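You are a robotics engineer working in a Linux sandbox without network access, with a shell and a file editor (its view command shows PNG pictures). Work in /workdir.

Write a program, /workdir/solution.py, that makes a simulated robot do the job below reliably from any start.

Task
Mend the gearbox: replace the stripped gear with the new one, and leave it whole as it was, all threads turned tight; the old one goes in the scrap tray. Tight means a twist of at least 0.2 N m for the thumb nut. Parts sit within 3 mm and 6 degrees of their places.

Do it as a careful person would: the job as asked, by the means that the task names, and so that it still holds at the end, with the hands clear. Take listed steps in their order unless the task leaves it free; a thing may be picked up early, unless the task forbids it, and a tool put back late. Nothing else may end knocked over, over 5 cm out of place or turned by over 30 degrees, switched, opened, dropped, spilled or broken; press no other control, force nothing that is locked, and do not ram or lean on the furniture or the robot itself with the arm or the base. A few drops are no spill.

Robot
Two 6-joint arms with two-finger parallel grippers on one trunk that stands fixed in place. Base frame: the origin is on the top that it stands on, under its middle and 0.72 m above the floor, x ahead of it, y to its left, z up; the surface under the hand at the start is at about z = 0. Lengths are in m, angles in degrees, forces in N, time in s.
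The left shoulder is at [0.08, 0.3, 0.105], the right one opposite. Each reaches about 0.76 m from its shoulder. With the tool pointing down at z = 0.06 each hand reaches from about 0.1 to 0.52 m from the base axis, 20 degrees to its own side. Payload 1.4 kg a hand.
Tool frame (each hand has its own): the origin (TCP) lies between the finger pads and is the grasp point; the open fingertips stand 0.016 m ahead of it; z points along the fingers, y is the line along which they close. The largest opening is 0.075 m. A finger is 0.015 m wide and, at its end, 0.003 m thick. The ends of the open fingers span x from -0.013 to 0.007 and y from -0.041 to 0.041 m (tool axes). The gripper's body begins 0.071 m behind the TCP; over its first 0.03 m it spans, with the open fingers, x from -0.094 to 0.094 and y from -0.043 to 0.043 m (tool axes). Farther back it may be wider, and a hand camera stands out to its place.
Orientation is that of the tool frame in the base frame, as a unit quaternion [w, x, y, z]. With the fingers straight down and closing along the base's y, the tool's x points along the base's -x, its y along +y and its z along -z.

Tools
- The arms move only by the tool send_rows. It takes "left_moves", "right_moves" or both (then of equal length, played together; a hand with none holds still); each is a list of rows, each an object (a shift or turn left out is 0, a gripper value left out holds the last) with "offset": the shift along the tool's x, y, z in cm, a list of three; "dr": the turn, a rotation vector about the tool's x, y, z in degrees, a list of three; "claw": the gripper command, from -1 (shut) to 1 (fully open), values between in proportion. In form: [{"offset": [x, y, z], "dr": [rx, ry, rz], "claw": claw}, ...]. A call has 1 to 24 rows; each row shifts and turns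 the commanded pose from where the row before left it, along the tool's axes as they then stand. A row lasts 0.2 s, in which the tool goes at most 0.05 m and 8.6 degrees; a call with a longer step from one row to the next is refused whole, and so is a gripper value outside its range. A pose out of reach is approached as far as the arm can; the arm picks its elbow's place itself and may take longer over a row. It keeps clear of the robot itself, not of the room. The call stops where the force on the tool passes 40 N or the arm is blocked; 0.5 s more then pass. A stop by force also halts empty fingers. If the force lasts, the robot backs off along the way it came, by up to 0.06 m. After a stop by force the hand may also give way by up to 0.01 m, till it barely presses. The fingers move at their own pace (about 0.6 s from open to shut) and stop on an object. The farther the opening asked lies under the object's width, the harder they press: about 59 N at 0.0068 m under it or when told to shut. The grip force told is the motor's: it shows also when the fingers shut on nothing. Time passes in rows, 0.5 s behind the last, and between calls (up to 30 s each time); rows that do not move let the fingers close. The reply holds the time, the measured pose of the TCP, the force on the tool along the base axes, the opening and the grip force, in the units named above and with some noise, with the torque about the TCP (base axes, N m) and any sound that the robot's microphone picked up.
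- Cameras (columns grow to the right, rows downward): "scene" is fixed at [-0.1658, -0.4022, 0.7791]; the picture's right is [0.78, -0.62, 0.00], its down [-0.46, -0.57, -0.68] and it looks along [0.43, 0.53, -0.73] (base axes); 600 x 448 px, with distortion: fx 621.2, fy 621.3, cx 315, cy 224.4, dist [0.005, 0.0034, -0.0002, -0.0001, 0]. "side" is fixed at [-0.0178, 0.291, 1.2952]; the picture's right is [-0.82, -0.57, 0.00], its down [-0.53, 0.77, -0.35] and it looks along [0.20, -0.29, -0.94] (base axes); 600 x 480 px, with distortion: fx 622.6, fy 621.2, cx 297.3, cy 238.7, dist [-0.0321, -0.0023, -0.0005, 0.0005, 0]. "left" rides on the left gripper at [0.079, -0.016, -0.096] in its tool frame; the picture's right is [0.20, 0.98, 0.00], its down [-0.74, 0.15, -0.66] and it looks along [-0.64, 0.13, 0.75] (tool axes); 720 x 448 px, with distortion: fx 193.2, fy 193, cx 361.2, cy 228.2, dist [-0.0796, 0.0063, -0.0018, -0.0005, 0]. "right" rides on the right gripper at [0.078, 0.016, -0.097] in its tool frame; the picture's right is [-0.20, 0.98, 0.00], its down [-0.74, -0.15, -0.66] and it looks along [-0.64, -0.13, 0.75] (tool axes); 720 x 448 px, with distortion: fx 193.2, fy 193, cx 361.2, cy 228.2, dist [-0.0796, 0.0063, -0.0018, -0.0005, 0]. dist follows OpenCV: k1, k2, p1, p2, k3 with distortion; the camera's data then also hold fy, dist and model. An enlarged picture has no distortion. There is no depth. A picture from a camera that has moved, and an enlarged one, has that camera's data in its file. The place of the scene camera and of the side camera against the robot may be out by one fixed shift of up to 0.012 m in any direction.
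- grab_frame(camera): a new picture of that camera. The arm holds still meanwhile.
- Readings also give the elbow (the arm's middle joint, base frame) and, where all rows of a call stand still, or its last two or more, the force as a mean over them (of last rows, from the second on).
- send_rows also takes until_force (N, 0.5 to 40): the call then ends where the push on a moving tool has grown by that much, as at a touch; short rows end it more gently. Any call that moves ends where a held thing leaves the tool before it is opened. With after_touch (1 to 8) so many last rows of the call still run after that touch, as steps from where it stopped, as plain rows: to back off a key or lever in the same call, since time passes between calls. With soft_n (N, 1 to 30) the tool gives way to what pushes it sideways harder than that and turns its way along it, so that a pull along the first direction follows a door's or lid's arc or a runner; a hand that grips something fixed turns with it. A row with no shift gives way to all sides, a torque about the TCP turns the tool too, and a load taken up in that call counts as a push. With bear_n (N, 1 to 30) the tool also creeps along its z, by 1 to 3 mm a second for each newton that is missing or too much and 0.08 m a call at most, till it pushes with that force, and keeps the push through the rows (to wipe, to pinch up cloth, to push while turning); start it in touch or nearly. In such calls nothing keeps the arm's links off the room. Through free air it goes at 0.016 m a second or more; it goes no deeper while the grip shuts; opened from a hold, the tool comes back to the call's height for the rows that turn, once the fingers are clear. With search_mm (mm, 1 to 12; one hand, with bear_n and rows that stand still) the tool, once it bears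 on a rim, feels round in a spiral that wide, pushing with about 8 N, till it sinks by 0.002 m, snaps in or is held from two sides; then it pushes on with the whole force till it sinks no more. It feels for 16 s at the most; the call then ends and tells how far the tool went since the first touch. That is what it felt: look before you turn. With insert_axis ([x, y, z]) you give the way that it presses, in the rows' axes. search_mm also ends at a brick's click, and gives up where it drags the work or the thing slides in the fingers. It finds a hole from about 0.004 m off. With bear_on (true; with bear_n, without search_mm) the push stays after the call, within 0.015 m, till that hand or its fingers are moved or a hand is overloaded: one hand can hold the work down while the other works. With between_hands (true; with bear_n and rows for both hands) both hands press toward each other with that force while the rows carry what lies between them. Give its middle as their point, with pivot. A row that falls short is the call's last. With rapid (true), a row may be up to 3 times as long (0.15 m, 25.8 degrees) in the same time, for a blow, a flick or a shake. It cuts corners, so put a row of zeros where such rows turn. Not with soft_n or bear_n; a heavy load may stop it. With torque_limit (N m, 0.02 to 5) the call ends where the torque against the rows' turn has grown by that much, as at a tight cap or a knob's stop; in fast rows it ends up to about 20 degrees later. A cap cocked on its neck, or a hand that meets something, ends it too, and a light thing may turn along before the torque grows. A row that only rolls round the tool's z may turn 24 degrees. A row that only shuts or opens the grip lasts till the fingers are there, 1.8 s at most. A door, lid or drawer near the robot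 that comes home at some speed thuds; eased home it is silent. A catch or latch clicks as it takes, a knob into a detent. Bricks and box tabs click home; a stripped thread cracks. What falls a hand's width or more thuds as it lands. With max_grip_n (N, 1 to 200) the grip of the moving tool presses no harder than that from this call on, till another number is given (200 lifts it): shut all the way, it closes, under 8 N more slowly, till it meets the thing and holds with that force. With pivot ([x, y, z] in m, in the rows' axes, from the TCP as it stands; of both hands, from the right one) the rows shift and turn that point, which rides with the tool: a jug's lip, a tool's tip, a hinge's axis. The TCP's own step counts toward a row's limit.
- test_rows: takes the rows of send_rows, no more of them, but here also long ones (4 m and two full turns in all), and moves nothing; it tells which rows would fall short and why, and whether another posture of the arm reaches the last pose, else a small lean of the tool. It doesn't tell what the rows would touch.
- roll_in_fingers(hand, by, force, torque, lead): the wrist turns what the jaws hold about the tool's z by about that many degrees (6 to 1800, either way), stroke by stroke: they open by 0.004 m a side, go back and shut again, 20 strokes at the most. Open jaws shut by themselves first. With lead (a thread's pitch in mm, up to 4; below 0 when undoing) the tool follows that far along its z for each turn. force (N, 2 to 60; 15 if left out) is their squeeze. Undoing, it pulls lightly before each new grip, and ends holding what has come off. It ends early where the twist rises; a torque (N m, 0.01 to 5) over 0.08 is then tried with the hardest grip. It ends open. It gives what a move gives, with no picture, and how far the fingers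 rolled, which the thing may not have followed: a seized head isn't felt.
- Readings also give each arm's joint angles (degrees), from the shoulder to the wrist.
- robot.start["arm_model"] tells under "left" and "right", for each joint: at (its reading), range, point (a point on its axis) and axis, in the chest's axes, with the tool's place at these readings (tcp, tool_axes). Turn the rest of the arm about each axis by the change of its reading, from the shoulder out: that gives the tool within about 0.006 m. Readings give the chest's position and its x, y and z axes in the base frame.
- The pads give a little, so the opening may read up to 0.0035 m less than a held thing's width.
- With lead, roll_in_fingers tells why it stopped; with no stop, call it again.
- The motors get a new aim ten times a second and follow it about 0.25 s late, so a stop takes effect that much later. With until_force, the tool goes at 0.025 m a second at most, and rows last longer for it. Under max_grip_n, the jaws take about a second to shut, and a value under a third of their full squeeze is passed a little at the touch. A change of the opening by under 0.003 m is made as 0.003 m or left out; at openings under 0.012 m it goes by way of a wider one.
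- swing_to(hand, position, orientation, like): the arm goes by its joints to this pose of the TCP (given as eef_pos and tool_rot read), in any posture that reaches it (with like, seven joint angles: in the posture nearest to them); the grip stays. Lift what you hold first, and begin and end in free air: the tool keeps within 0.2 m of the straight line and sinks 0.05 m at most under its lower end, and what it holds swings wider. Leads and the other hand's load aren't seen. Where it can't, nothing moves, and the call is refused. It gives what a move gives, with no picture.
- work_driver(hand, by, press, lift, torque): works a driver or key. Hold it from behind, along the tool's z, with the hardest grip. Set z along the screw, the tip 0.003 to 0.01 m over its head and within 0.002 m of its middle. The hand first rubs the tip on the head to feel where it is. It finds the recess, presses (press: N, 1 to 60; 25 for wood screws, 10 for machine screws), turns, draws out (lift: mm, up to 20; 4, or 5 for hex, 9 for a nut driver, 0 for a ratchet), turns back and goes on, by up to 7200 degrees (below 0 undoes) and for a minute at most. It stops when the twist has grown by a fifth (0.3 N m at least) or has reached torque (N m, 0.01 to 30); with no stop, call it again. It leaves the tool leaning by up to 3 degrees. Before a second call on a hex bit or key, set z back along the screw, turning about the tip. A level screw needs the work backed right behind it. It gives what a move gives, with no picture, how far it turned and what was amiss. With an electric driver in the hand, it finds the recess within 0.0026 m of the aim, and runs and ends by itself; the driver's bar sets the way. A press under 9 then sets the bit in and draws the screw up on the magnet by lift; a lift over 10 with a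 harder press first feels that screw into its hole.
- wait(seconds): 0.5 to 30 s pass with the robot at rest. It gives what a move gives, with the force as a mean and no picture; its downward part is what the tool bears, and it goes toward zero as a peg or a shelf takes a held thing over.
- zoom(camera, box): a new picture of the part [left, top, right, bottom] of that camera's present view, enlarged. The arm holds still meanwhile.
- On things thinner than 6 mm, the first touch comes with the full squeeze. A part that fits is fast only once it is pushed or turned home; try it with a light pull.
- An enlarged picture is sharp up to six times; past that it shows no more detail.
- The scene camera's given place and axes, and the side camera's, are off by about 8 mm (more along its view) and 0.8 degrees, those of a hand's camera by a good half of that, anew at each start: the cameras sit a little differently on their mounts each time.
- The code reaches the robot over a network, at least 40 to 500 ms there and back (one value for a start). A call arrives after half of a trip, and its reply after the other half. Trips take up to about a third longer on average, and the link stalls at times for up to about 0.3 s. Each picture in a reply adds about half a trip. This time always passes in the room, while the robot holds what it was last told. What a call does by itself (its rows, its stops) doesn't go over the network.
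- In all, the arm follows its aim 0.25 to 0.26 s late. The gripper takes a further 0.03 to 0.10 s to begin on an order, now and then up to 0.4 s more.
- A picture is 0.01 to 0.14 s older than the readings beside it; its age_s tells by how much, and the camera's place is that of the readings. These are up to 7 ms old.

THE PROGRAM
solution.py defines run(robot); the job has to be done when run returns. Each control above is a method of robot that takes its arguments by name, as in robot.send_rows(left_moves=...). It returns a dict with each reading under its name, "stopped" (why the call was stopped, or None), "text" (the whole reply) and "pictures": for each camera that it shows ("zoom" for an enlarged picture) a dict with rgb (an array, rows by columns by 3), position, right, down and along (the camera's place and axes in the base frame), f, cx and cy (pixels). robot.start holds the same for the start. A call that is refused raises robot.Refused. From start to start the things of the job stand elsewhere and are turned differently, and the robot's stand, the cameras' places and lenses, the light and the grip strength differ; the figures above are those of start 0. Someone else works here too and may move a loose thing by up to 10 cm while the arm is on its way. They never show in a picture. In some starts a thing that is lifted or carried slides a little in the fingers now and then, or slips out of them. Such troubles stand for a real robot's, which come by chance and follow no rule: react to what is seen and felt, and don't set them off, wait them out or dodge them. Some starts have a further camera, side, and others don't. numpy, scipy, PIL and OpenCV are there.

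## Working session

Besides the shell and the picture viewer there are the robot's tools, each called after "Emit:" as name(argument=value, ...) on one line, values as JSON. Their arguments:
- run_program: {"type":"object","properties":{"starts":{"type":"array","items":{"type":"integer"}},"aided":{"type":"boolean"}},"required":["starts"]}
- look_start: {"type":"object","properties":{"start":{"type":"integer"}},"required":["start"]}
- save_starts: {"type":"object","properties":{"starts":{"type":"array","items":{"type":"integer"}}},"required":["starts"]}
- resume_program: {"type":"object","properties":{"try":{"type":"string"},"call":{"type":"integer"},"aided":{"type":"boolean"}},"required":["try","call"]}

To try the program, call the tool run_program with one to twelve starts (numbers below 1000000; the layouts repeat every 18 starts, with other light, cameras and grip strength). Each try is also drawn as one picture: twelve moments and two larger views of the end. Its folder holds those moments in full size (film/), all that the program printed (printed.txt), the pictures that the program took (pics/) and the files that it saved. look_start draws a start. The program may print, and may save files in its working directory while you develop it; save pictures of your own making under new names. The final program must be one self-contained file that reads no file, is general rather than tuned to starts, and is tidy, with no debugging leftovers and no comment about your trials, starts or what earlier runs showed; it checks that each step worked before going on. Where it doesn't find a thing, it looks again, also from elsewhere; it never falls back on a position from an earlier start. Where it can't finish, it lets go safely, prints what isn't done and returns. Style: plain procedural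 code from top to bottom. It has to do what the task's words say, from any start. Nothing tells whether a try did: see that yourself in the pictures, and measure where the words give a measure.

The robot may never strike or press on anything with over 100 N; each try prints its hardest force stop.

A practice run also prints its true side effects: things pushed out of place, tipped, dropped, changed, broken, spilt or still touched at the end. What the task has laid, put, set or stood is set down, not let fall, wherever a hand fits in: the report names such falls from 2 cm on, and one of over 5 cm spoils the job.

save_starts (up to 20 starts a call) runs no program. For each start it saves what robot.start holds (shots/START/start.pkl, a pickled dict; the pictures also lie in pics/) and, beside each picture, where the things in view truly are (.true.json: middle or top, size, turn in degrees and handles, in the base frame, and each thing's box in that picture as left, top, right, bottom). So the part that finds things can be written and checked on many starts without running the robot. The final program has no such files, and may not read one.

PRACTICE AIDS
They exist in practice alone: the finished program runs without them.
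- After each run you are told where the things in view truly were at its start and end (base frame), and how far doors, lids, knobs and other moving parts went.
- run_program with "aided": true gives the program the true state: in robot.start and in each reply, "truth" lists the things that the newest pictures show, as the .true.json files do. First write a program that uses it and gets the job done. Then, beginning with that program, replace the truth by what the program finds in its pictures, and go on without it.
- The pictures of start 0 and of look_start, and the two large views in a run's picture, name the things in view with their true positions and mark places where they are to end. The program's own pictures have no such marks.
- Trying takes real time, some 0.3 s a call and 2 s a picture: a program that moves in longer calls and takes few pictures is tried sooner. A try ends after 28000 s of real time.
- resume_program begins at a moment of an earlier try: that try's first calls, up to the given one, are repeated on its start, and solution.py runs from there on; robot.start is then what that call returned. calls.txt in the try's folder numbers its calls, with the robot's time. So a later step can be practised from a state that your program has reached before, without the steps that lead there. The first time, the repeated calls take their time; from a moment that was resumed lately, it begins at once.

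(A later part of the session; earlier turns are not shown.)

```bash
cd /workdir; ls; wc -l src/*.py
```

```text
X3.pkl
__pycache__
an.py
an2.py
build.sh
bundle.py
bundle2.py
bundleE.pkl
dev
dr.py
draw.py
ed.py
exp_base.py
fing.pkl
fing.py
jumps.py
kin.py
kp.py
lay.py
lows.py
model0.py
model_p.json
model_t.txt
mont.py
old
phase.py
pics
plansim.py
plot.py
probe2.pkl
runs
rz.py
shots
show.py
slips.py
solution.py
src
st.sh
start0
sv.py
t1.py
t10.py
t2.py
t3.py
t4.py
t5.py
t6.py
t7.py
t8.py
t9.py
tab.py
tr.sh
tt.py
v
vis.py
  132 src/a_geom.py
   82 src/b_shapes.py
  111 src/c_parts.py
  149 src/d_vision.py
  103 src/da_colour.py
  452 src/e_arm.py
  243 src/f_plan.py
  161 src/fa_find.py
  224 src/g_work.py
  198 src/h_fit.py
  132 src/j_main.py
 1987 total
```

```bash
cd /workdir; cat src/a_geom.py src/b_shapes.py src/c_parts.py
```

```text
"""Mends the winch gearbox: strips it down, swaps the green gear and builds it up again.

Every hand camera is first located against its own fingers. Edge models of the parts are then
fitted to its pictures, which gives the true place of the hand against the gearbox and of the
part in the hand. Model sizes are in mm, everything else is in m and radians.
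"""
import itertools

import cv2
import numpy as np
from scipy.spatial import ConvexHull, cKDTree
from scipy.spatial.transform import Rotation

MM = 0.001
DEG = np.pi / 180
HANDS = ('left', 'right')
JOINTS = [0, 1, 3, 4, 5, 6]
EYE = np.eye(4)


# ---------------------------------------------------------------- poses and arm kinematics

def turn(vector):
    return cv2.Rodrigues(np.array(vector, float))[0]


def pose(R, p):
    T = np.eye(4)
    T[:3, :3] = R
    T[:3, 3] = p
    return T


def shift(x=0., y=0., z=0., yaw=0.):
    return pose(turn([0, 0, yaw]), [x, y, z])


def inv(T):
    return pose(T[:3, :3].T, -T[:3, :3].T @ T[:3, 3])


def apply(T, points):
    return np.asarray(points) @ T[:3, :3].T + T[:3, 3]


def twist(v):
    return pose(turn(v[3:]), v[:3])


def untwist(T):
    return np.r_[T[:3, 3], Rotation.from_matrix(T[:3, :3]).as_rotvec()]


def yaw_of(T):
    return np.arctan2(T[1, 0] - T[0, 1], T[0, 0] + T[1, 1])


def tilt_of(T):
    return np.arccos(np.clip(T[2, 2], -1, 1))


def wrap(angle, period=2 * np.pi):
    return (angle + period / 2) % period - period / 2


def raised(T, height):
    return shift(z=height) @ T


def pointing_down(x, y, z, yaw=0., pitch=0.):
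    """Tool pose; at yaw 0 the camera is on the robot's side, and pitch leans the fingers away from it."""
    return pose(turn([0, 0, yaw]) @ turn([0, np.pi - pitch, 0]), [x, y, z])


def forward(arm, q):
    """Tool poses and Jacobians for rows of joint angles."""
    R = np.tile(np.eye(3), (len(q), 1, 1))
    p = np.zeros((len(q), 3))
    axes, points = [], []
    for i in range(6):
        axis, point = arm['axis'][i], arm['point'][i]
        K = np.cross(np.eye(3), axis)
        angle = (q[:, i] - arm['at'][i])[:, None, None]
        axes.append(R @ axis)
        points.append(R @ point + p)
        R = R @ (np.eye(3) + np.sin(angle) * K + (1 - np.cos(angle)) * (K @ K))
        p = points[-1] - R @ point
    T = np.tile(EYE, (len(q), 1, 1))
    T[:, :3, :3] = R @ arm['tool'][:3, :3]
    T[:, :3, 3] = R @ arm['tool'][:3, 3] + p
    axes, points = np.stack(axes, 2), np.stack(points, 2)
    return T, np.concatenate([np.cross(axes, T[:, :3, 3, None] - points, axis=1), axes], 1)


def tool_at(arm, q):
    return forward(arm, q[None])[0][0]


def pose_errors(goals, T):
    spin = Rotation.from_matrix(goals[:, :3, :3] @ T[:, :3, :3].transpose(0, 2, 1)).as_rotvec()
    return np.c_[goals[:, :3, 3] - T[:, :3, 3], spin]


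def inverse(arm, goals, seed=None, margin=DEG):
    """True joint angles for tool poses. At a joint's end the orientation gives way, not the place."""
    goals = np.asarray(goals)
    low = arm['range'][:, 0] + arm['offset'] + margin
    high = arm['range'][:, 1] + arm['offset'] - margin
    if seed is None:
        away = goals[:, :2, 3] - 0.044 * goals[:, :2, 0] - arm['point'][0, :2]
        bearing = np.arctan2(away[:, 1], away[:, 0])
        roll = wrap(np.arctan2(-goals[:, 0, 1], goals[:, 1, 1]) - bearing)
        seed = np.tile(np.array([0, 20, 90, 70, 90, 0]) * DEG, (len(goals), 1))
        seed[:, 0] = bearing * np.sign(arm['axis'][0, 2])
        seed[:, 5] = roll * np.sign(arm['axis'][5, 2])
    q = np.clip(np.broadcast_to(seed, (len(goals), 6)), low, high)
    weight = np.array([1, 1, 1, .02, .02, .02])
    for _ in range(25):
        T, J = forward(arm, q)
        error = pose_errors(goals, T) * weight
        J = J * weight[:, None]
        free = np.ones(q.shape, bool)
        for _ in range(2):
            A = J * free[:, None]
            At = A.transpose(0, 2, 1)
            step = np.linalg.solve(At @ A + 1e-6 * np.eye(6), At @ error[..., None])[..., 0]
            free &= ~((q <= low) & (step < 0) | (q >= high) & (step > 0))
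        largest = np.abs(step).max(1, keepdims=True)
        q = np.clip(q + step * np.minimum(1, .3 / (largest + 1e-12)), low, high)
        if largest.max() < 1e-5:
            break
    return q, pose_errors(goals, forward(arm, q)[0])


# ---------------------------------------------------------------- shapes
# A shape is a list of features: edges (points and directions), cylinder flanks and convex solids.

def circle(r, z, x=0., count=24, phase=0.):
    angle = phase + np.arange(count) * 2 * np.pi / count
    return np.c_[x + r * np.cos(angle), r * np.sin(angle), np.full(count, z)]


def line(corners, step=2., closed=False):
    corners = np.asarray(corners, float)
    if closed:
        corners = np.vstack([corners, corners[:1]])
    points, directions = [], []
    for a, b in zip(corners[:-1], corners[1:]):
        length = np.linalg.norm(b - a)
        count = max(1, round(length / step))
        points.append(a + (b - a) * ((np.arange(count) + .5) / count)[:, None])
        directions.append(np.tile((b - a) / length, (count, 1)))
    return {'points': np.vstack(points) * MM, 'directions': np.vstack(directions)}


def ring(r, z, x=0., count=48):
    points = circle(r, z, count=count)
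    return {'points': (points + [x, 0, 0]) * MM, 'directions': np.cross([0, 0, 1], points) / r}


def frame(a, b, z, x=0., cut=0., step=2.):
    edge = line([[a, b, z], [-a, b, z], [-a, -b, z], [a, -b, z]], step, True)
    keep = (np.abs(edge['points'][:, :2]) < np.array([a - cut, b - cut]) * MM).any(1)
    return {'points': edge['points'][keep] + [x * MM, 0, 0], 'directions': edge['directions'][keep]}


def flank(r, z0, z1, x=0.):
    return {'flank': np.array([r, z0, z1, x]) * MM}


def solid(corners):
    corners = np.asarray(corners, float) * MM
    return {'planes': np.unique(ConvexHull(corners).equations.round(7), axis=0)}


def drum(r, z0, z1, x=0.):
    feature = solid(np.vstack([circle(r - .15, z0 + .15, x), circle(r - .15, z1 - .15, x)]))
    levels = np.linspace(z0, z1, 2 + int((z1 - z0) / 10))
    feature['skin'] = np.vstack([circle(r, z, x, int(6 + r)) for z in levels]) * MM
    return feature


def slab(a, b, z0, z1, x=0.):
    feature = solid([[x + i * (a - .15), j * (b - .15), z]
                     for i in (-1, 1) for j in (-1, 1) for z in (z0 + .15, z1 - .15)])
    feature['skin'] = frame(a, b, z1, x, step=6.)['points']
    return feature


def on_finger(side, opening, points):
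    return [[x, side * (opening / 2 / MM + y), z] for x, y, z in points]


def finger_shape(opening):
    """The edges of the finger ends that the hand camera sees."""
    outline = (((-2.5, 0, 16), (5.5, 0, 16)), ((7, .5, 15.2), (7, 2.2, 15.2)), ((-5, 0, 14.3), (-25, 0, -7.5)),
               ((7, 2.95, 13.5), (7, 7.6, -12)), ((7.3, 9.3, -17), (7.7, 19.5, -41.7)))
    core = [(x, y, z) for z, back, thick in ((15, -3, 2), (-12, -28, 7)) for x in (back, 6.6) for y in (.3, thick)]
    shape = []
    for side in (-1, 1):
        shape += [line(on_finger(side, opening, edge), .5 if edge[0][2] > 15 else 1.5) for edge in outline]
        shape.append(solid(on_finger(side, opening, core)))
    return shape


def hand_shape(opening, grow=0.):
    """Solids of the fingers and of the gripper's body."""
    shape = [slab(52, 60, -230, -71, -42)]
    for side in (-1, 1):
        for levels in (((16 + grow, -4, 3), (-13, -30, 8)), ((-13, -30, 8), (-71, -82, 32))):
            corners = [(x, y, z) for z, back, thick in levels
                       for x in (back - grow, 7.5 + grow) for y in (-grow, thick + grow)]
            shape.append(solid(on_finger(side, opening, corners)))
    return shape


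# ---------------------------------------------------------------- the parts
# The gearbox's x axis runs from the motor to the spool; each part's origin is the middle of its foot.

X_NUT, X_MOTOR, X_BLUE, X_GREEN, X_RED = 112., -67., -24.5, 18., 60.5


def toothed(profile, count, z, step):
    """An outline that repeats a profile of (angle in degrees, radius) count times."""
    corners = [[r * np.cos(a), r * np.sin(a), z] for k in range(count)
               for a, r in ((angle * DEG + 2 * np.pi * k / count, r) for angle, r in profile)]
    return line(corners, step, True)


BASE = [frame(129.6, 39.6, 14.3), slab(130, 40, 0, 14),
        ring(27.6, 23.1, X_RED, 72), drum(27.3, 14, 22.4, X_RED), flank(8.8, 26, 53, X_RED),
        drum(8.9, 22, 55, X_RED), drum(7.3, 55, 74.5, X_RED), drum(5.8, 75, 93, X_RED),
        ring(8, 24.2, X_BLUE, 24), drum(8, 14, 24, X_BLUE)]
for x_pin in (-X_NUT, X_NUT):
    BASE += [flank(8, 16, 54, x_pin), ring(7.9, 56.7, x_pin, 32), ring(4.2, 56.7, x_pin, 24),
             ring(2, 76.7, x_pin, 16), drum(7.9, 14, 56, x_pin), drum(2.7, 56, 76, x_pin)]
for x_pin in (X_BLUE, X_GREEN):
    BASE += [ring(3, 63.7, x_pin, 20), ring(4.1, 62.1, x_pin, 24), flank(4, 26, 60, x_pin),
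             drum(4, 14, 62.4, x_pin)]
SHAFT_HEX = [line(circle(4.2, 94.5, count=6), 1., True), line(circle(6.3, 92, count=6), 1., True)]
SHAFT_HEX += [line([corner, corner + [0, 0, 14]], 1.5) for corner in circle(6.3, 77, count=6)]

COVER = [frame(127.8, 23.7, 7.4, cut=4.6), frame(127.9, 24.1, 0.9, cut=4.6), slab(128, 24, 0.4, 7.2),
         frame(23.5, 23.5, 14.1, X_MOTOR, 3), frame(23.4, 23.4, 7.4, X_MOTOR, 3),
         slab(22.6, 22.6, 7, 13.8, X_MOTOR), ring(8.7, 7.5, X_RED, 32),
         ring(5.5, 7.5, X_BLUE, 24), ring(5.5, 7.5, X_GREEN, 24)]
SPOOL = [ring(21, 25.7, count=64), ring(21.1, 18.6), ring(21.1, 0.6), drum(21, 19, 25.4), drum(21, 0.5, 3.5),
         drum(17, 3.5, 19)]
SPOOL_HEX = [line(circle(6.8, 25.7, count=6), 1., True)]
MOTOR = [ring(16.6, 93.1), flank(17.1, 50, 91), ring(17.1, 85.8), ring(17.1, 75.1), ring(17.1, 57.4),
         drum(16.6, 47, 92.8), drum(17, 47, 92), slab(18.4, 18.4, 29.5, 46.3), drum(3, 11, 29), drum(12, 0, 11)]
MOTOR_BLOCK = [frame(18.8, 18.8, 46.3, cut=2, step=2.5), frame(18.6, 18.6, 29.5, cut=2, step=1.2)]
MOTOR_BLOCK += [line([[x, y, 31], [x, y, 45]], 1.2) for x in (-18.6, 18.6) for y in (-18.6, 18.6)]
COLLAR = [ring(11.9, 10), ring(11.8, 0.7), ring(8.4, 10.5), flank(11.8, 1.5, 9), drum(11.9, 0.8, 9.9)]
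SPACER = [ring(8.1, 9.7), ring(8.1, 0.4), ring(5.3, 10.3, count=32), flank(8, 1.5, 9), drum(7.9, 0.7, 10.2)]
NUT = [ring(3.4, 14.5, count=24), drum(12.2, 4.4, 13.9), drum(7.9, .5, 4.4)]
NUT_LOBES = [toothed(((0, 13.6), (7, 12.4), (15.5, 12.4)), 16, 14.5, 1.2)]
GEAR = [ring(9, 30.8), ring(5.3, 31.4, count=32), flank(8.8, 21, 30), ring(27.6, 19.3, count=120),
        drum(8.9, 19, 30.8), drum(27.3, 10, 18.8), drum(14, 0, 10)]

# What a part shows besides when it does not stand upright.
SPOOL_FALLEN = [ring(20.9, 3.3), flank(21, 19, 25.4), flank(21, .4, 3.2), flank(17.2, 5, 17),
                line(circle(6.6, .3, count=6), 1., True), line(circle(8, 0, count=6), 1., True)]
MOTOR_FALLEN = [flank(3, 12, 28), flank(13.7, 1, 10)]
NUT_FALLEN = [toothed(((0, 13.7), (9, 12.6), (13.5, 12.6)), 16, 4.4, 1.2), flank(13.1, 5.5, 13.5), flank(8, .5, 4),
              ring(8.1, 0, count=64), ring(3.3, .3, count=24)]
GEAR_FALLEN = [ring(27.6, 10, count=120), ring(5, 0, count=32),
               toothed(((0, 14), (6, 11.8), (7, 9.5), (23, 9.5), (24, 11.8)), 12, 0, 1.5)]

TRAY = np.vstack([frame(75, 55, z, step=8.)['points'] for z in (10, 30)])
LEAFLET = np.array([[x, y, z] for z in np.linspace(0, .265, 19) for x in np.linspace(-.21, .21, 22)
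                    for y in ([.4 * z, .193 - .33 * z] if abs(x) > .2 else [.4 * z])])


def part_kind(body, detail, period, seat, entry, width, tip, height, radius, weight, free=True):
    """detail: edges that repeat every period degrees; seat: x and z in the gearbox; entry: height of its
    foot when it comes clear; width and tip: where it is gripped; free: any turn about z will do."""
    return {'body': body, 'detail': detail, 'period': period * DEG, 'seat': shift(seat[0] * MM, 0, seat[1] * MM),
            'entry': entry * MM, 'width': width * MM, 'tip': tip * MM, 'height': height * MM,
            'radius': radius * MM, 'weight': weight, 'free': free}


KINDS = {
    'spool': part_kind(SPOOL, SPOOL_HEX, 60, (X_RED, 75), 94.5, 42, 9, 26, 21, .3, False),
    'motor': part_kind(MOTOR, MOTOR_BLOCK, 90, (X_MOTOR, 34), 70, 34, 58, 96, 27, 2.6, False),
    'collar': part_kind(COLLAR, [], 360, (X_RED, 63), 94.5, 24, 3, 10, 12, .1),
    'nut by the motor': part_kind(NUT, NUT_LOBES, 22.5, (-X_NUT, 63), 77, 27.5, 8, 14, 14, .4),
    'nut by the spool': part_kind(NUT, NUT_LOBES, 22.5, (X_NUT, 63), 77, 27.5, 5, 14, 14, .4),
    'cover': part_kind(COVER, [], 360, (0, 56), 94.5, 48.6, 1, 14, 130, 1.9, False),
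    'spacer': part_kind(SPACER, [], 360, (X_GREEN, 45), 64, 15.8, 3.5, 10, 8, 0),
    'blue gear': part_kind(GEAR, [], 360, (X_BLUE, 24), 64, 18, 23, 31, 32, .3),
    'stripped gear': part_kind(GEAR, [], 360, (X_GREEN, 14), 64, 18, 23, 31, 32, .3),
    'new gear': part_kind(GEAR, [], 360, (X_GREEN, 14), 64, 18, 23, 31, 32, .3),
}
for kind_name, fallen, waist, girth, tint in (
        ('spool', SPOOL_FALLEN, 19, 42, 'grey+yellow'), ('motor', MOTOR_FALLEN, 66, 34, 'yellow+black'),
        ('collar', [ring(8.4, -.3)], 5, 24, 'yellow'), ('spacer', [ring(5.3, -.2, count=32)], 5, 15.8, 'black'),
        ('nut by the motor', NUT_FALLEN, 9, 27.5, 'yellow'), ('nut by the spool', NUT_FALLEN, 9, 27.5, 'yellow'),
        ('cover', [], 4, 48.6, 'grey'), ('blue gear', GEAR_FALLEN, 14.5, 64, 'blue'),
        ('stripped gear', GEAR_FALLEN, 14.5, 64, 'dull green'), ('new gear', GEAR_FALLEN, 14.5, 64, 'green')):
    KINDS[kind_name].update(fallen=fallen, waist=np.array([0, 0, waist * MM]), girth=girth * MM, colours=tint.split('+'))
NUTS = ('nut by the motor', 'nut by the spool')
SNAPPING = ('motor', 'spool')


def seated(shape, seat):
    """A part's shape in the gearbox's frame."""
    move = seat[:3, 3]
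    moved = []
    for feature in shape:
        feature = dict(feature)
        for key in ('points', 'skin'):
            if key in feature:
                feature[key] = feature[key] + move
        if 'flank' in feature:
            feature['flank'] = feature['flank'] + [0, move[2], move[2], move[0]]
        if 'planes' in feature:
            planes = feature['planes']
            feature['planes'] = np.c_[planes[:, :3], planes[:, 3] - planes[:, :3] @ move]
        moved.append(feature)
    return moved


def skin_of(shape):
    return np.vstack([feature['skin'] for feature in shape if 'skin' in feature])
```

```bash
cd /workdir; cat src/d_vision.py src/da_colour.py
```

```text
# ---------------------------------------------------------------- fitting shapes to pictures
# A body is a shape with its pose in the camera's frame.

def camera_pose(pic):
    axes = np.array([pic['right'], pic['down'], pic['along']]).T
    return pose(Rotation.from_matrix(axes).as_matrix(), pic['position'])


def project(pic, points):
    depth = np.maximum(points[..., 2], 1e-3)
    x, y = points[..., 0] / depth, points[..., 1] / depth
    if 'dist' in pic:
        k1, k2, p1, p2 = pic['dist'][:4]
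        r = np.minimum(x * x + y * y, 9.)
        k = 1 + k1 * r + k2 * r * r
        x, y = x * k + 2 * p1 * x * y + p2 * (r + 2 * x * x), y * k + p1 * (r + 2 * y * y) + 2 * p2 * x * y
    return np.stack([pic['cx'] + pic['f'] * x, pic['cy'] + pic.get('fy', pic['f']) * y], -1)


def in_picture(pic, points, pixels):
    height, width = pic['rgb'].shape[:2]
    return (points[..., 2] > .02) & (pixels > 3).all(-1) & (pixels < [width - 4, height - 4]).all(-1)


def edges_of(shape, eye):
    points, directions = [np.zeros((0, 3))], [np.zeros((0, 3))]
    for feature in shape:
        if 'points' in feature:
            points.append(feature['points'])
            directions.append(feature['directions'])
        elif 'flank' in feature:
            r, z0, z1, x = feature['flank']
            away = eye[:2] - [x, 0]
            spread = np.arccos(min(1, r / np.linalg.norm(away)))
            z = np.linspace(z0, z1, 2 + int((z1 - z0) / .0012))
            for angle in np.arctan2(away[1], away[0]) + np.array([-spread, spread]):
                points.append(np.c_[0 * z + x + r * np.cos(angle), 0 * z + r * np.sin(angle), z])
                directions.append(np.tile([0, 0, 1.], (len(z), 1)))
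    return np.vstack(points), np.vstack(directions)


def hidden(points, bodies):
    covered = np.zeros(len(points), bool)
    for shape, T in bodies:
        back = inv(T)
        local = apply(back, points)
        for planes in (feature['planes'] for feature in shape if 'planes' in feature):
            start = local @ planes[:, :3].T + planes[:, 3]
            slope = planes[:, :3] @ back[:3, 3] + planes[:, 3] - start
            cross = -start / np.where(np.abs(slope) < 1e-12, 1e-12, slope)
            enter = np.maximum(np.where(slope < 0, cross, 0).max(1), 0)
            covered |= enter < np.minimum(np.where(slope >= 0, cross, 1).min(1), 1)
    return covered


def seen_edges(pic, shape, T, others):
    """Visible edge points in the shape's frame, their pixels and their normals in the picture."""
    local, directions = edges_of(shape, inv(T)[:3, 3])
    points = apply(T, local)
    pixels = project(pic, points)
    keep = in_picture(pic, points, pixels)
    keep[keep] = ~hidden(points[keep], [(shape, T)] + others)
    along = project(pic, apply(T, local[keep] + 1e-4 * directions[keep])) - pixels[keep]
    along /= np.linalg.norm(along, axis=1, keepdims=True) + 1e-12
    return local[keep], pixels[keep], np.c_[-along[:, 1], along[:, 0]]


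def sample(image, pixels):
    pixels = pixels.astype(np.float32)
    return cv2.remap(image, pixels[..., 0], pixels[..., 1], cv2.INTER_LINEAR, borderMode=cv2.BORDER_REPLICATE)


def tones(pic):
    if 'tones' not in pic:
        pic['tones'] = cv2.GaussianBlur(np.sqrt(pic['rgb'].astype(np.float32) + 12), (0, 0), .7)
    return pic['tones']


def edge_marks(pic, pixels, normals, reach):
    """Where each normal crosses an edge of the picture, and how clear that edge is."""
    steps = np.arange(-reach - 2., reach + 3)
    across = pixels[:, None] + normals[:, None] * steps[:, None]
    along = np.c_[normals[:, 1], -normals[:, 0]][:, None]
    profile = sum(sample(tones(pic), across + k * along) for k in (-1.2, 0, 1.2)) / 3
    slope = np.linalg.norm(profile[:, 2:] - profile[:, :-2], axis=2) / 2
    a, b, c = slope[:, :-2], slope[:, 1:-1], slope[:, 2:]
    peak = (b > a) & (b >= c)
    at = steps[2:-2] + np.where(peak, .5 * (a - c) / np.minimum(a - 2 * b + c, -1e-9), 0)
    return at, np.where(peak, b ** 2 / (b ** 2 + .35 ** 2), 0)


def fit_edges(pic, shape, T, others, expected, spread, reaches):
    """Pulls the shape onto the picture's edges; spread is how far it may be from the expected pose."""
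    prior = np.diag(1 / np.asarray(spread, float) ** 2)
    for reach in reaches:
        local, pixels, normals = seen_edges(pic, shape, T, others)
        if len(local) < 12:
            return {'T': T, 'info': np.zeros((6, 6)), 'share': 0., 'good': 0., 'score': -1.}
        at, clear = edge_marks(pic, pixels, normals, reach)
        J = np.stack([((project(pic, apply(T @ twist(v), local)) - pixels) * normals).sum(1) / 1e-5
                      for v in np.eye(6) * 1e-5], 1)
        gone = untwist(inv(expected) @ T)
        step = np.zeros(6)
        for width in np.geomspace(reach / 2, max(.7, reach / 6), 6):
            votes = clear * np.exp(-.5 * ((at - (J @ step)[:, None]) / width) ** 2)
            total = votes.sum(1)
            weight = total / (total + .25) / (4 * width ** 2)
            info = J.T @ (J * weight[:, None])
            pull = J.T @ (weight * (votes * at).sum(1) / (total + 1e-9))
            step = np.linalg.solve(info + prior, pull - prior @ gone)
        T = T @ twist(step)
    good = (clear * np.exp(-.5 * (at - (J @ step)[:, None]) ** 2)).max(1)
    gone = untwist(inv(expected) @ T)
    return {'T': T, 'info': info, 'share': good.mean(), 'good': good.sum(),
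            'score': good.sum() / (len(good) + 10) - .003 * gone @ prior @ gone}


def slide_to_match(pic, shape, T, others, span):
    """Moves the shape across the view, by up to span pixels, to where the edges run as it has them."""
    local, pixels, normals = seen_edges(pic, shape, T, others)
    if len(local) < 12:
        return T
    if 'grain' not in pic:
        half = cv2.resize(tones(pic), None, fx=.5, fy=.5, interpolation=cv2.INTER_AREA)
        gx, gy = cv2.Sobel(half, cv2.CV_32F, 1, 0) / 8, cv2.Sobel(half, cv2.CV_32F, 0, 1) / 8
        grain = np.dstack([(gx * gx - gy * gy).sum(2), 2 * (gx * gy).sum(2)])
        pic['grain'] = cv2.GaussianBlur(grain / ((gx * gx + gy * gy).sum(2) + .16)[..., None], (0, 0), .8)
    n = max(2, int(span / 2))
    grain = np.pad(pic['grain'], ((n, n), (n, n), (0, 0)))
    wanted = np.c_[normals[:, 0] ** 2 - normals[:, 1] ** 2, 2 * normals.prod(1)].astype(np.float32)
    score = sum(grain[y:y + 2 * n + 1, x:x + 2 * n + 1] @ k
                for (x, y), k in zip(np.round(pixels / 2 - .25).astype(int), wanted))
    y, x = np.unravel_index(score.argmax(), score.shape)
    depth = np.median(apply(T, local)[:, 2])
    return shift(*(2 * np.array([x - n, y - n]) * depth / pic['f'])) @ T


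def find_shape(pic, shape, guesses, others, spread, span):
    """The best fit from several guesses; span is how far off they may be, in m."""
    fits = []
    for guess in guesses:
        pixels = min(150, span * pic['f'] / max(.08, guess[2, 3]))
        for T in (guess, slide_to_match(pic, shape, guess, others, pixels)):
            fits.append(fit_edges(pic, shape, T, others, guess, spread, (9, 5, 3)))
        if span > .02:
            fits.append(fit_edges(pic, shape, T, others, guess, spread, (26, 15, 9, 5, 3)))
    return max(fits, key=lambda fit: fit['score'])


# ---------------------------------------------------------------- finding things by their colours
# A look is a list of (colour, weight, points); the points of one entry lie at one height.

CELL = .004
GRID = np.dstack(np.meshgrid(np.arange(0, .68, CELL), np.arange(-.7, .7, CELL), indexing='ij'))


def colours(pic):
    """Soft masks for each colour, judged against the table's wood."""
    if 'colours' not in pic:
        red, green, blue = np.log(cv2.GaussianBlur(pic['rgb'].astype(np.float32), (0, 0), .6) + 8).transpose(2, 0, 1)
        warm, cold = red - green, blue - green
        wood = (warm > .1) & (warm < .5) & (cold > -.9) & (cold < -.2) & (green > 4)
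        wood[len(wood) // 2:] = False
        warm, cold, light = (channel - np.median(channel[wood]) if wood.any() else channel - np.median(channel)
                             for channel in (warm, cold, green))

        def within(value, low, high, soft):
            return np.clip(np.minimum(value - low, high - value) / soft + .5, 0, 1)

        grey = within(cold, .13, .65, .1) * within(warm, -.33, .05, .1)
        masks = {'red': within(warm, .55, 9, .3),
                 'green': within(warm, -9, -.55, .2) * within(cold, -9, .05, .3),
                 'dull green': within(warm, -.75, -.27, .12) * within(cold, -.25, .4, .2),
                 'blue': within(cold, .7, 9, .3) * within(warm, -9, -.3, .2),
                 'yellow': within(cold, -9, -.45, .25) * within(warm, -.2, .45, .2),
                 'grey': grey * within(light, -1.4, 9, .4),
                 'black': within(light, -9, -1, .4) * within(warm, -.35, .15, .15),
                 'wood': within(cold, -.55, .11, .1) * within(warm, -.11, .33, .1) * within(light, -1.2, 9, .4)}
        printed = cv2.dilate(np.maximum(masks['blue'], masks['dull green']), np.ones((25, 25)))
        pic['colours'] = dict(masks, thing=1 - masks['wood'], printed=printed, ground=masks['wood'] + masks['red'],
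                              table=masks['wood'] * within(light, -.5, 9, .15))
    return pic['colours']


def patch(colour, weight, radii, z, x=0.):
    return colour, weight, np.vstack([circle(r, z, x, 4 + int(r / 2)) for r in radii]) * MM


def strip(colour, weight, corners, step=12., closed=False):
    return colour, weight, line(corners, step, closed)['points']


def border(colour, weight, a, b, z):
    return colour, weight, frame(a, b, z, step=14.)['points']


def round_look(colour, radius, z):
    return [patch(colour, 2, (.45 * radius, .8 * radius), z), patch('ground', 1, [radius + 7 + z / 3], 0)]


LOOKS = {
    'gearbox': [border('thing', 3, 125, 35, 14), border('grey', 1, 125, 34, 14), border('wood', 2, 140, 50, 0),
                patch('red', .7, (20, 26), 22, X_RED)],
    'tray': [border('red', 2, 71, 51, 28), border('red', 1, 45, 25, 4), border('wood', 2, 86, 66, 15)],
    'leaflet': [strip('grey', 2, [[-204, 4, 10], [204, 4, 10]]), strip('grey', 1, [[-204, 60, 150], [204, 60, 150]]),
                strip('printed', .7, [[-150, 45, 110], [150, 45, 110]]), strip('wood', 2, [[-204, -10, 0], [204, -10, 0]]),
                strip('wood', .7, [[-222, 0, 0], [-222, 30, 0]]), strip('wood', .7, [[222, 0, 0], [222, 30, 0]]),
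                strip('grey', .7, [[-200, 8, 20], [-180, 8, 20]]), strip('grey', .7, [[200, 8, 20], [180, 8, 20]])],
    'spool': round_look('grey', 21, 25), 'collar': round_look('yellow', 12, 8), 'spacer': round_look('black', 8, 8),
    'nut by the motor': round_look('yellow', 13, 10), 'nut by the spool': round_look('yellow', 13, 10),
    'blue gear': round_look('blue', 29, 19), 'new gear': round_look('green', 29, 19),
    'stripped gear': round_look('dull green', 29, 19),
    'motor': [patch('black', 1, (5, 12), 93), patch('yellow', .5, [14], 72), patch('thing', 2, [10], 40),
              patch('thing', 2, [6], 8), patch('wood', 1, [40], 0)],
    'cover': [border('grey', 2, 122, 18, 7), border('wood', 2, 138, 34, 3)],
}
YAWS = {'gearbox': np.arange(0, 360, 5), 'tray': np.arange(0, 180, 6), 'leaflet': np.arange(-140, -39, 3),
        'cover': np.arange(0, 180, 4)}


def open_view(pic, bodies):
    """A mask of the picture's pixels that show none of these bodies."""
    height, width = pic['rgb'].shape[:2]
    pixels = np.dstack(np.meshgrid(np.arange(1.5, width, 4), np.arange(1.5, height, 4)))
    lens = np.array([[pic['f'], 0, pic['cx']], [0, pic.get('fy', pic['f']), pic['cy']], [0, 0, 1]])
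    rays = cv2.undistortPoints(pixels.reshape(-1, 1, 2), lens, np.array(pic.get('dist', [0.] * 5)))[:, 0]
    clear = ~hidden(np.c_[rays, np.ones(len(rays))], bodies) & (np.linalg.norm(rays, axis=1) < 2.3)
    return cv2.resize(cv2.erode(clear.reshape(pixels.shape[:2]).astype(np.float32), np.ones((3, 3))), (width, height))


def on_grid(pic, camera, mask, colour, z, unknown=.3):
    """A colour's mask laid on the table's grid at height z; unknown stands where the picture does not tell."""
    points = apply(inv(camera), np.dstack([GRID, np.full(GRID.shape[:2], z)]))
    pixels = project(pic, points)
    seen = in_picture(pic, points, pixels) * sample(mask, pixels)
    return (unknown + seen * (sample(colours(pic)[colour], pixels) - unknown)).astype(np.float32)


def match_look(pic, camera, mask, look, yaws):
    """How well the look fits at each cell of the grid, at its best yaw; and that yaw."""
    pad = int(max(np.linalg.norm(points[:, :2], axis=1).max() for _, _, points in look) / CELL) + 2
    rows, columns = GRID.shape[:2]
    scores = np.zeros((len(yaws), rows, columns), np.float32)
    for colour, weight, points in look:
        layer = cv2.GaussianBlur(on_grid(pic, camera, mask, colour, points[0, 2]), (0, 0), .5)
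        layer = np.pad(layer, pad, constant_values=.3)
        for score, yaw in zip(scores, yaws):
            cells = np.round(apply(shift(yaw=yaw), points)[:, :2] / CELL).astype(int) + pad
            score += weight * np.log(sum(layer[i:i + rows, j:j + columns] for i, j in cells) / len(cells) + .03)
    return np.exp(scores.max(0) / sum(weight for _, weight, _ in look)), yaws[scores.argmax(0)]
```

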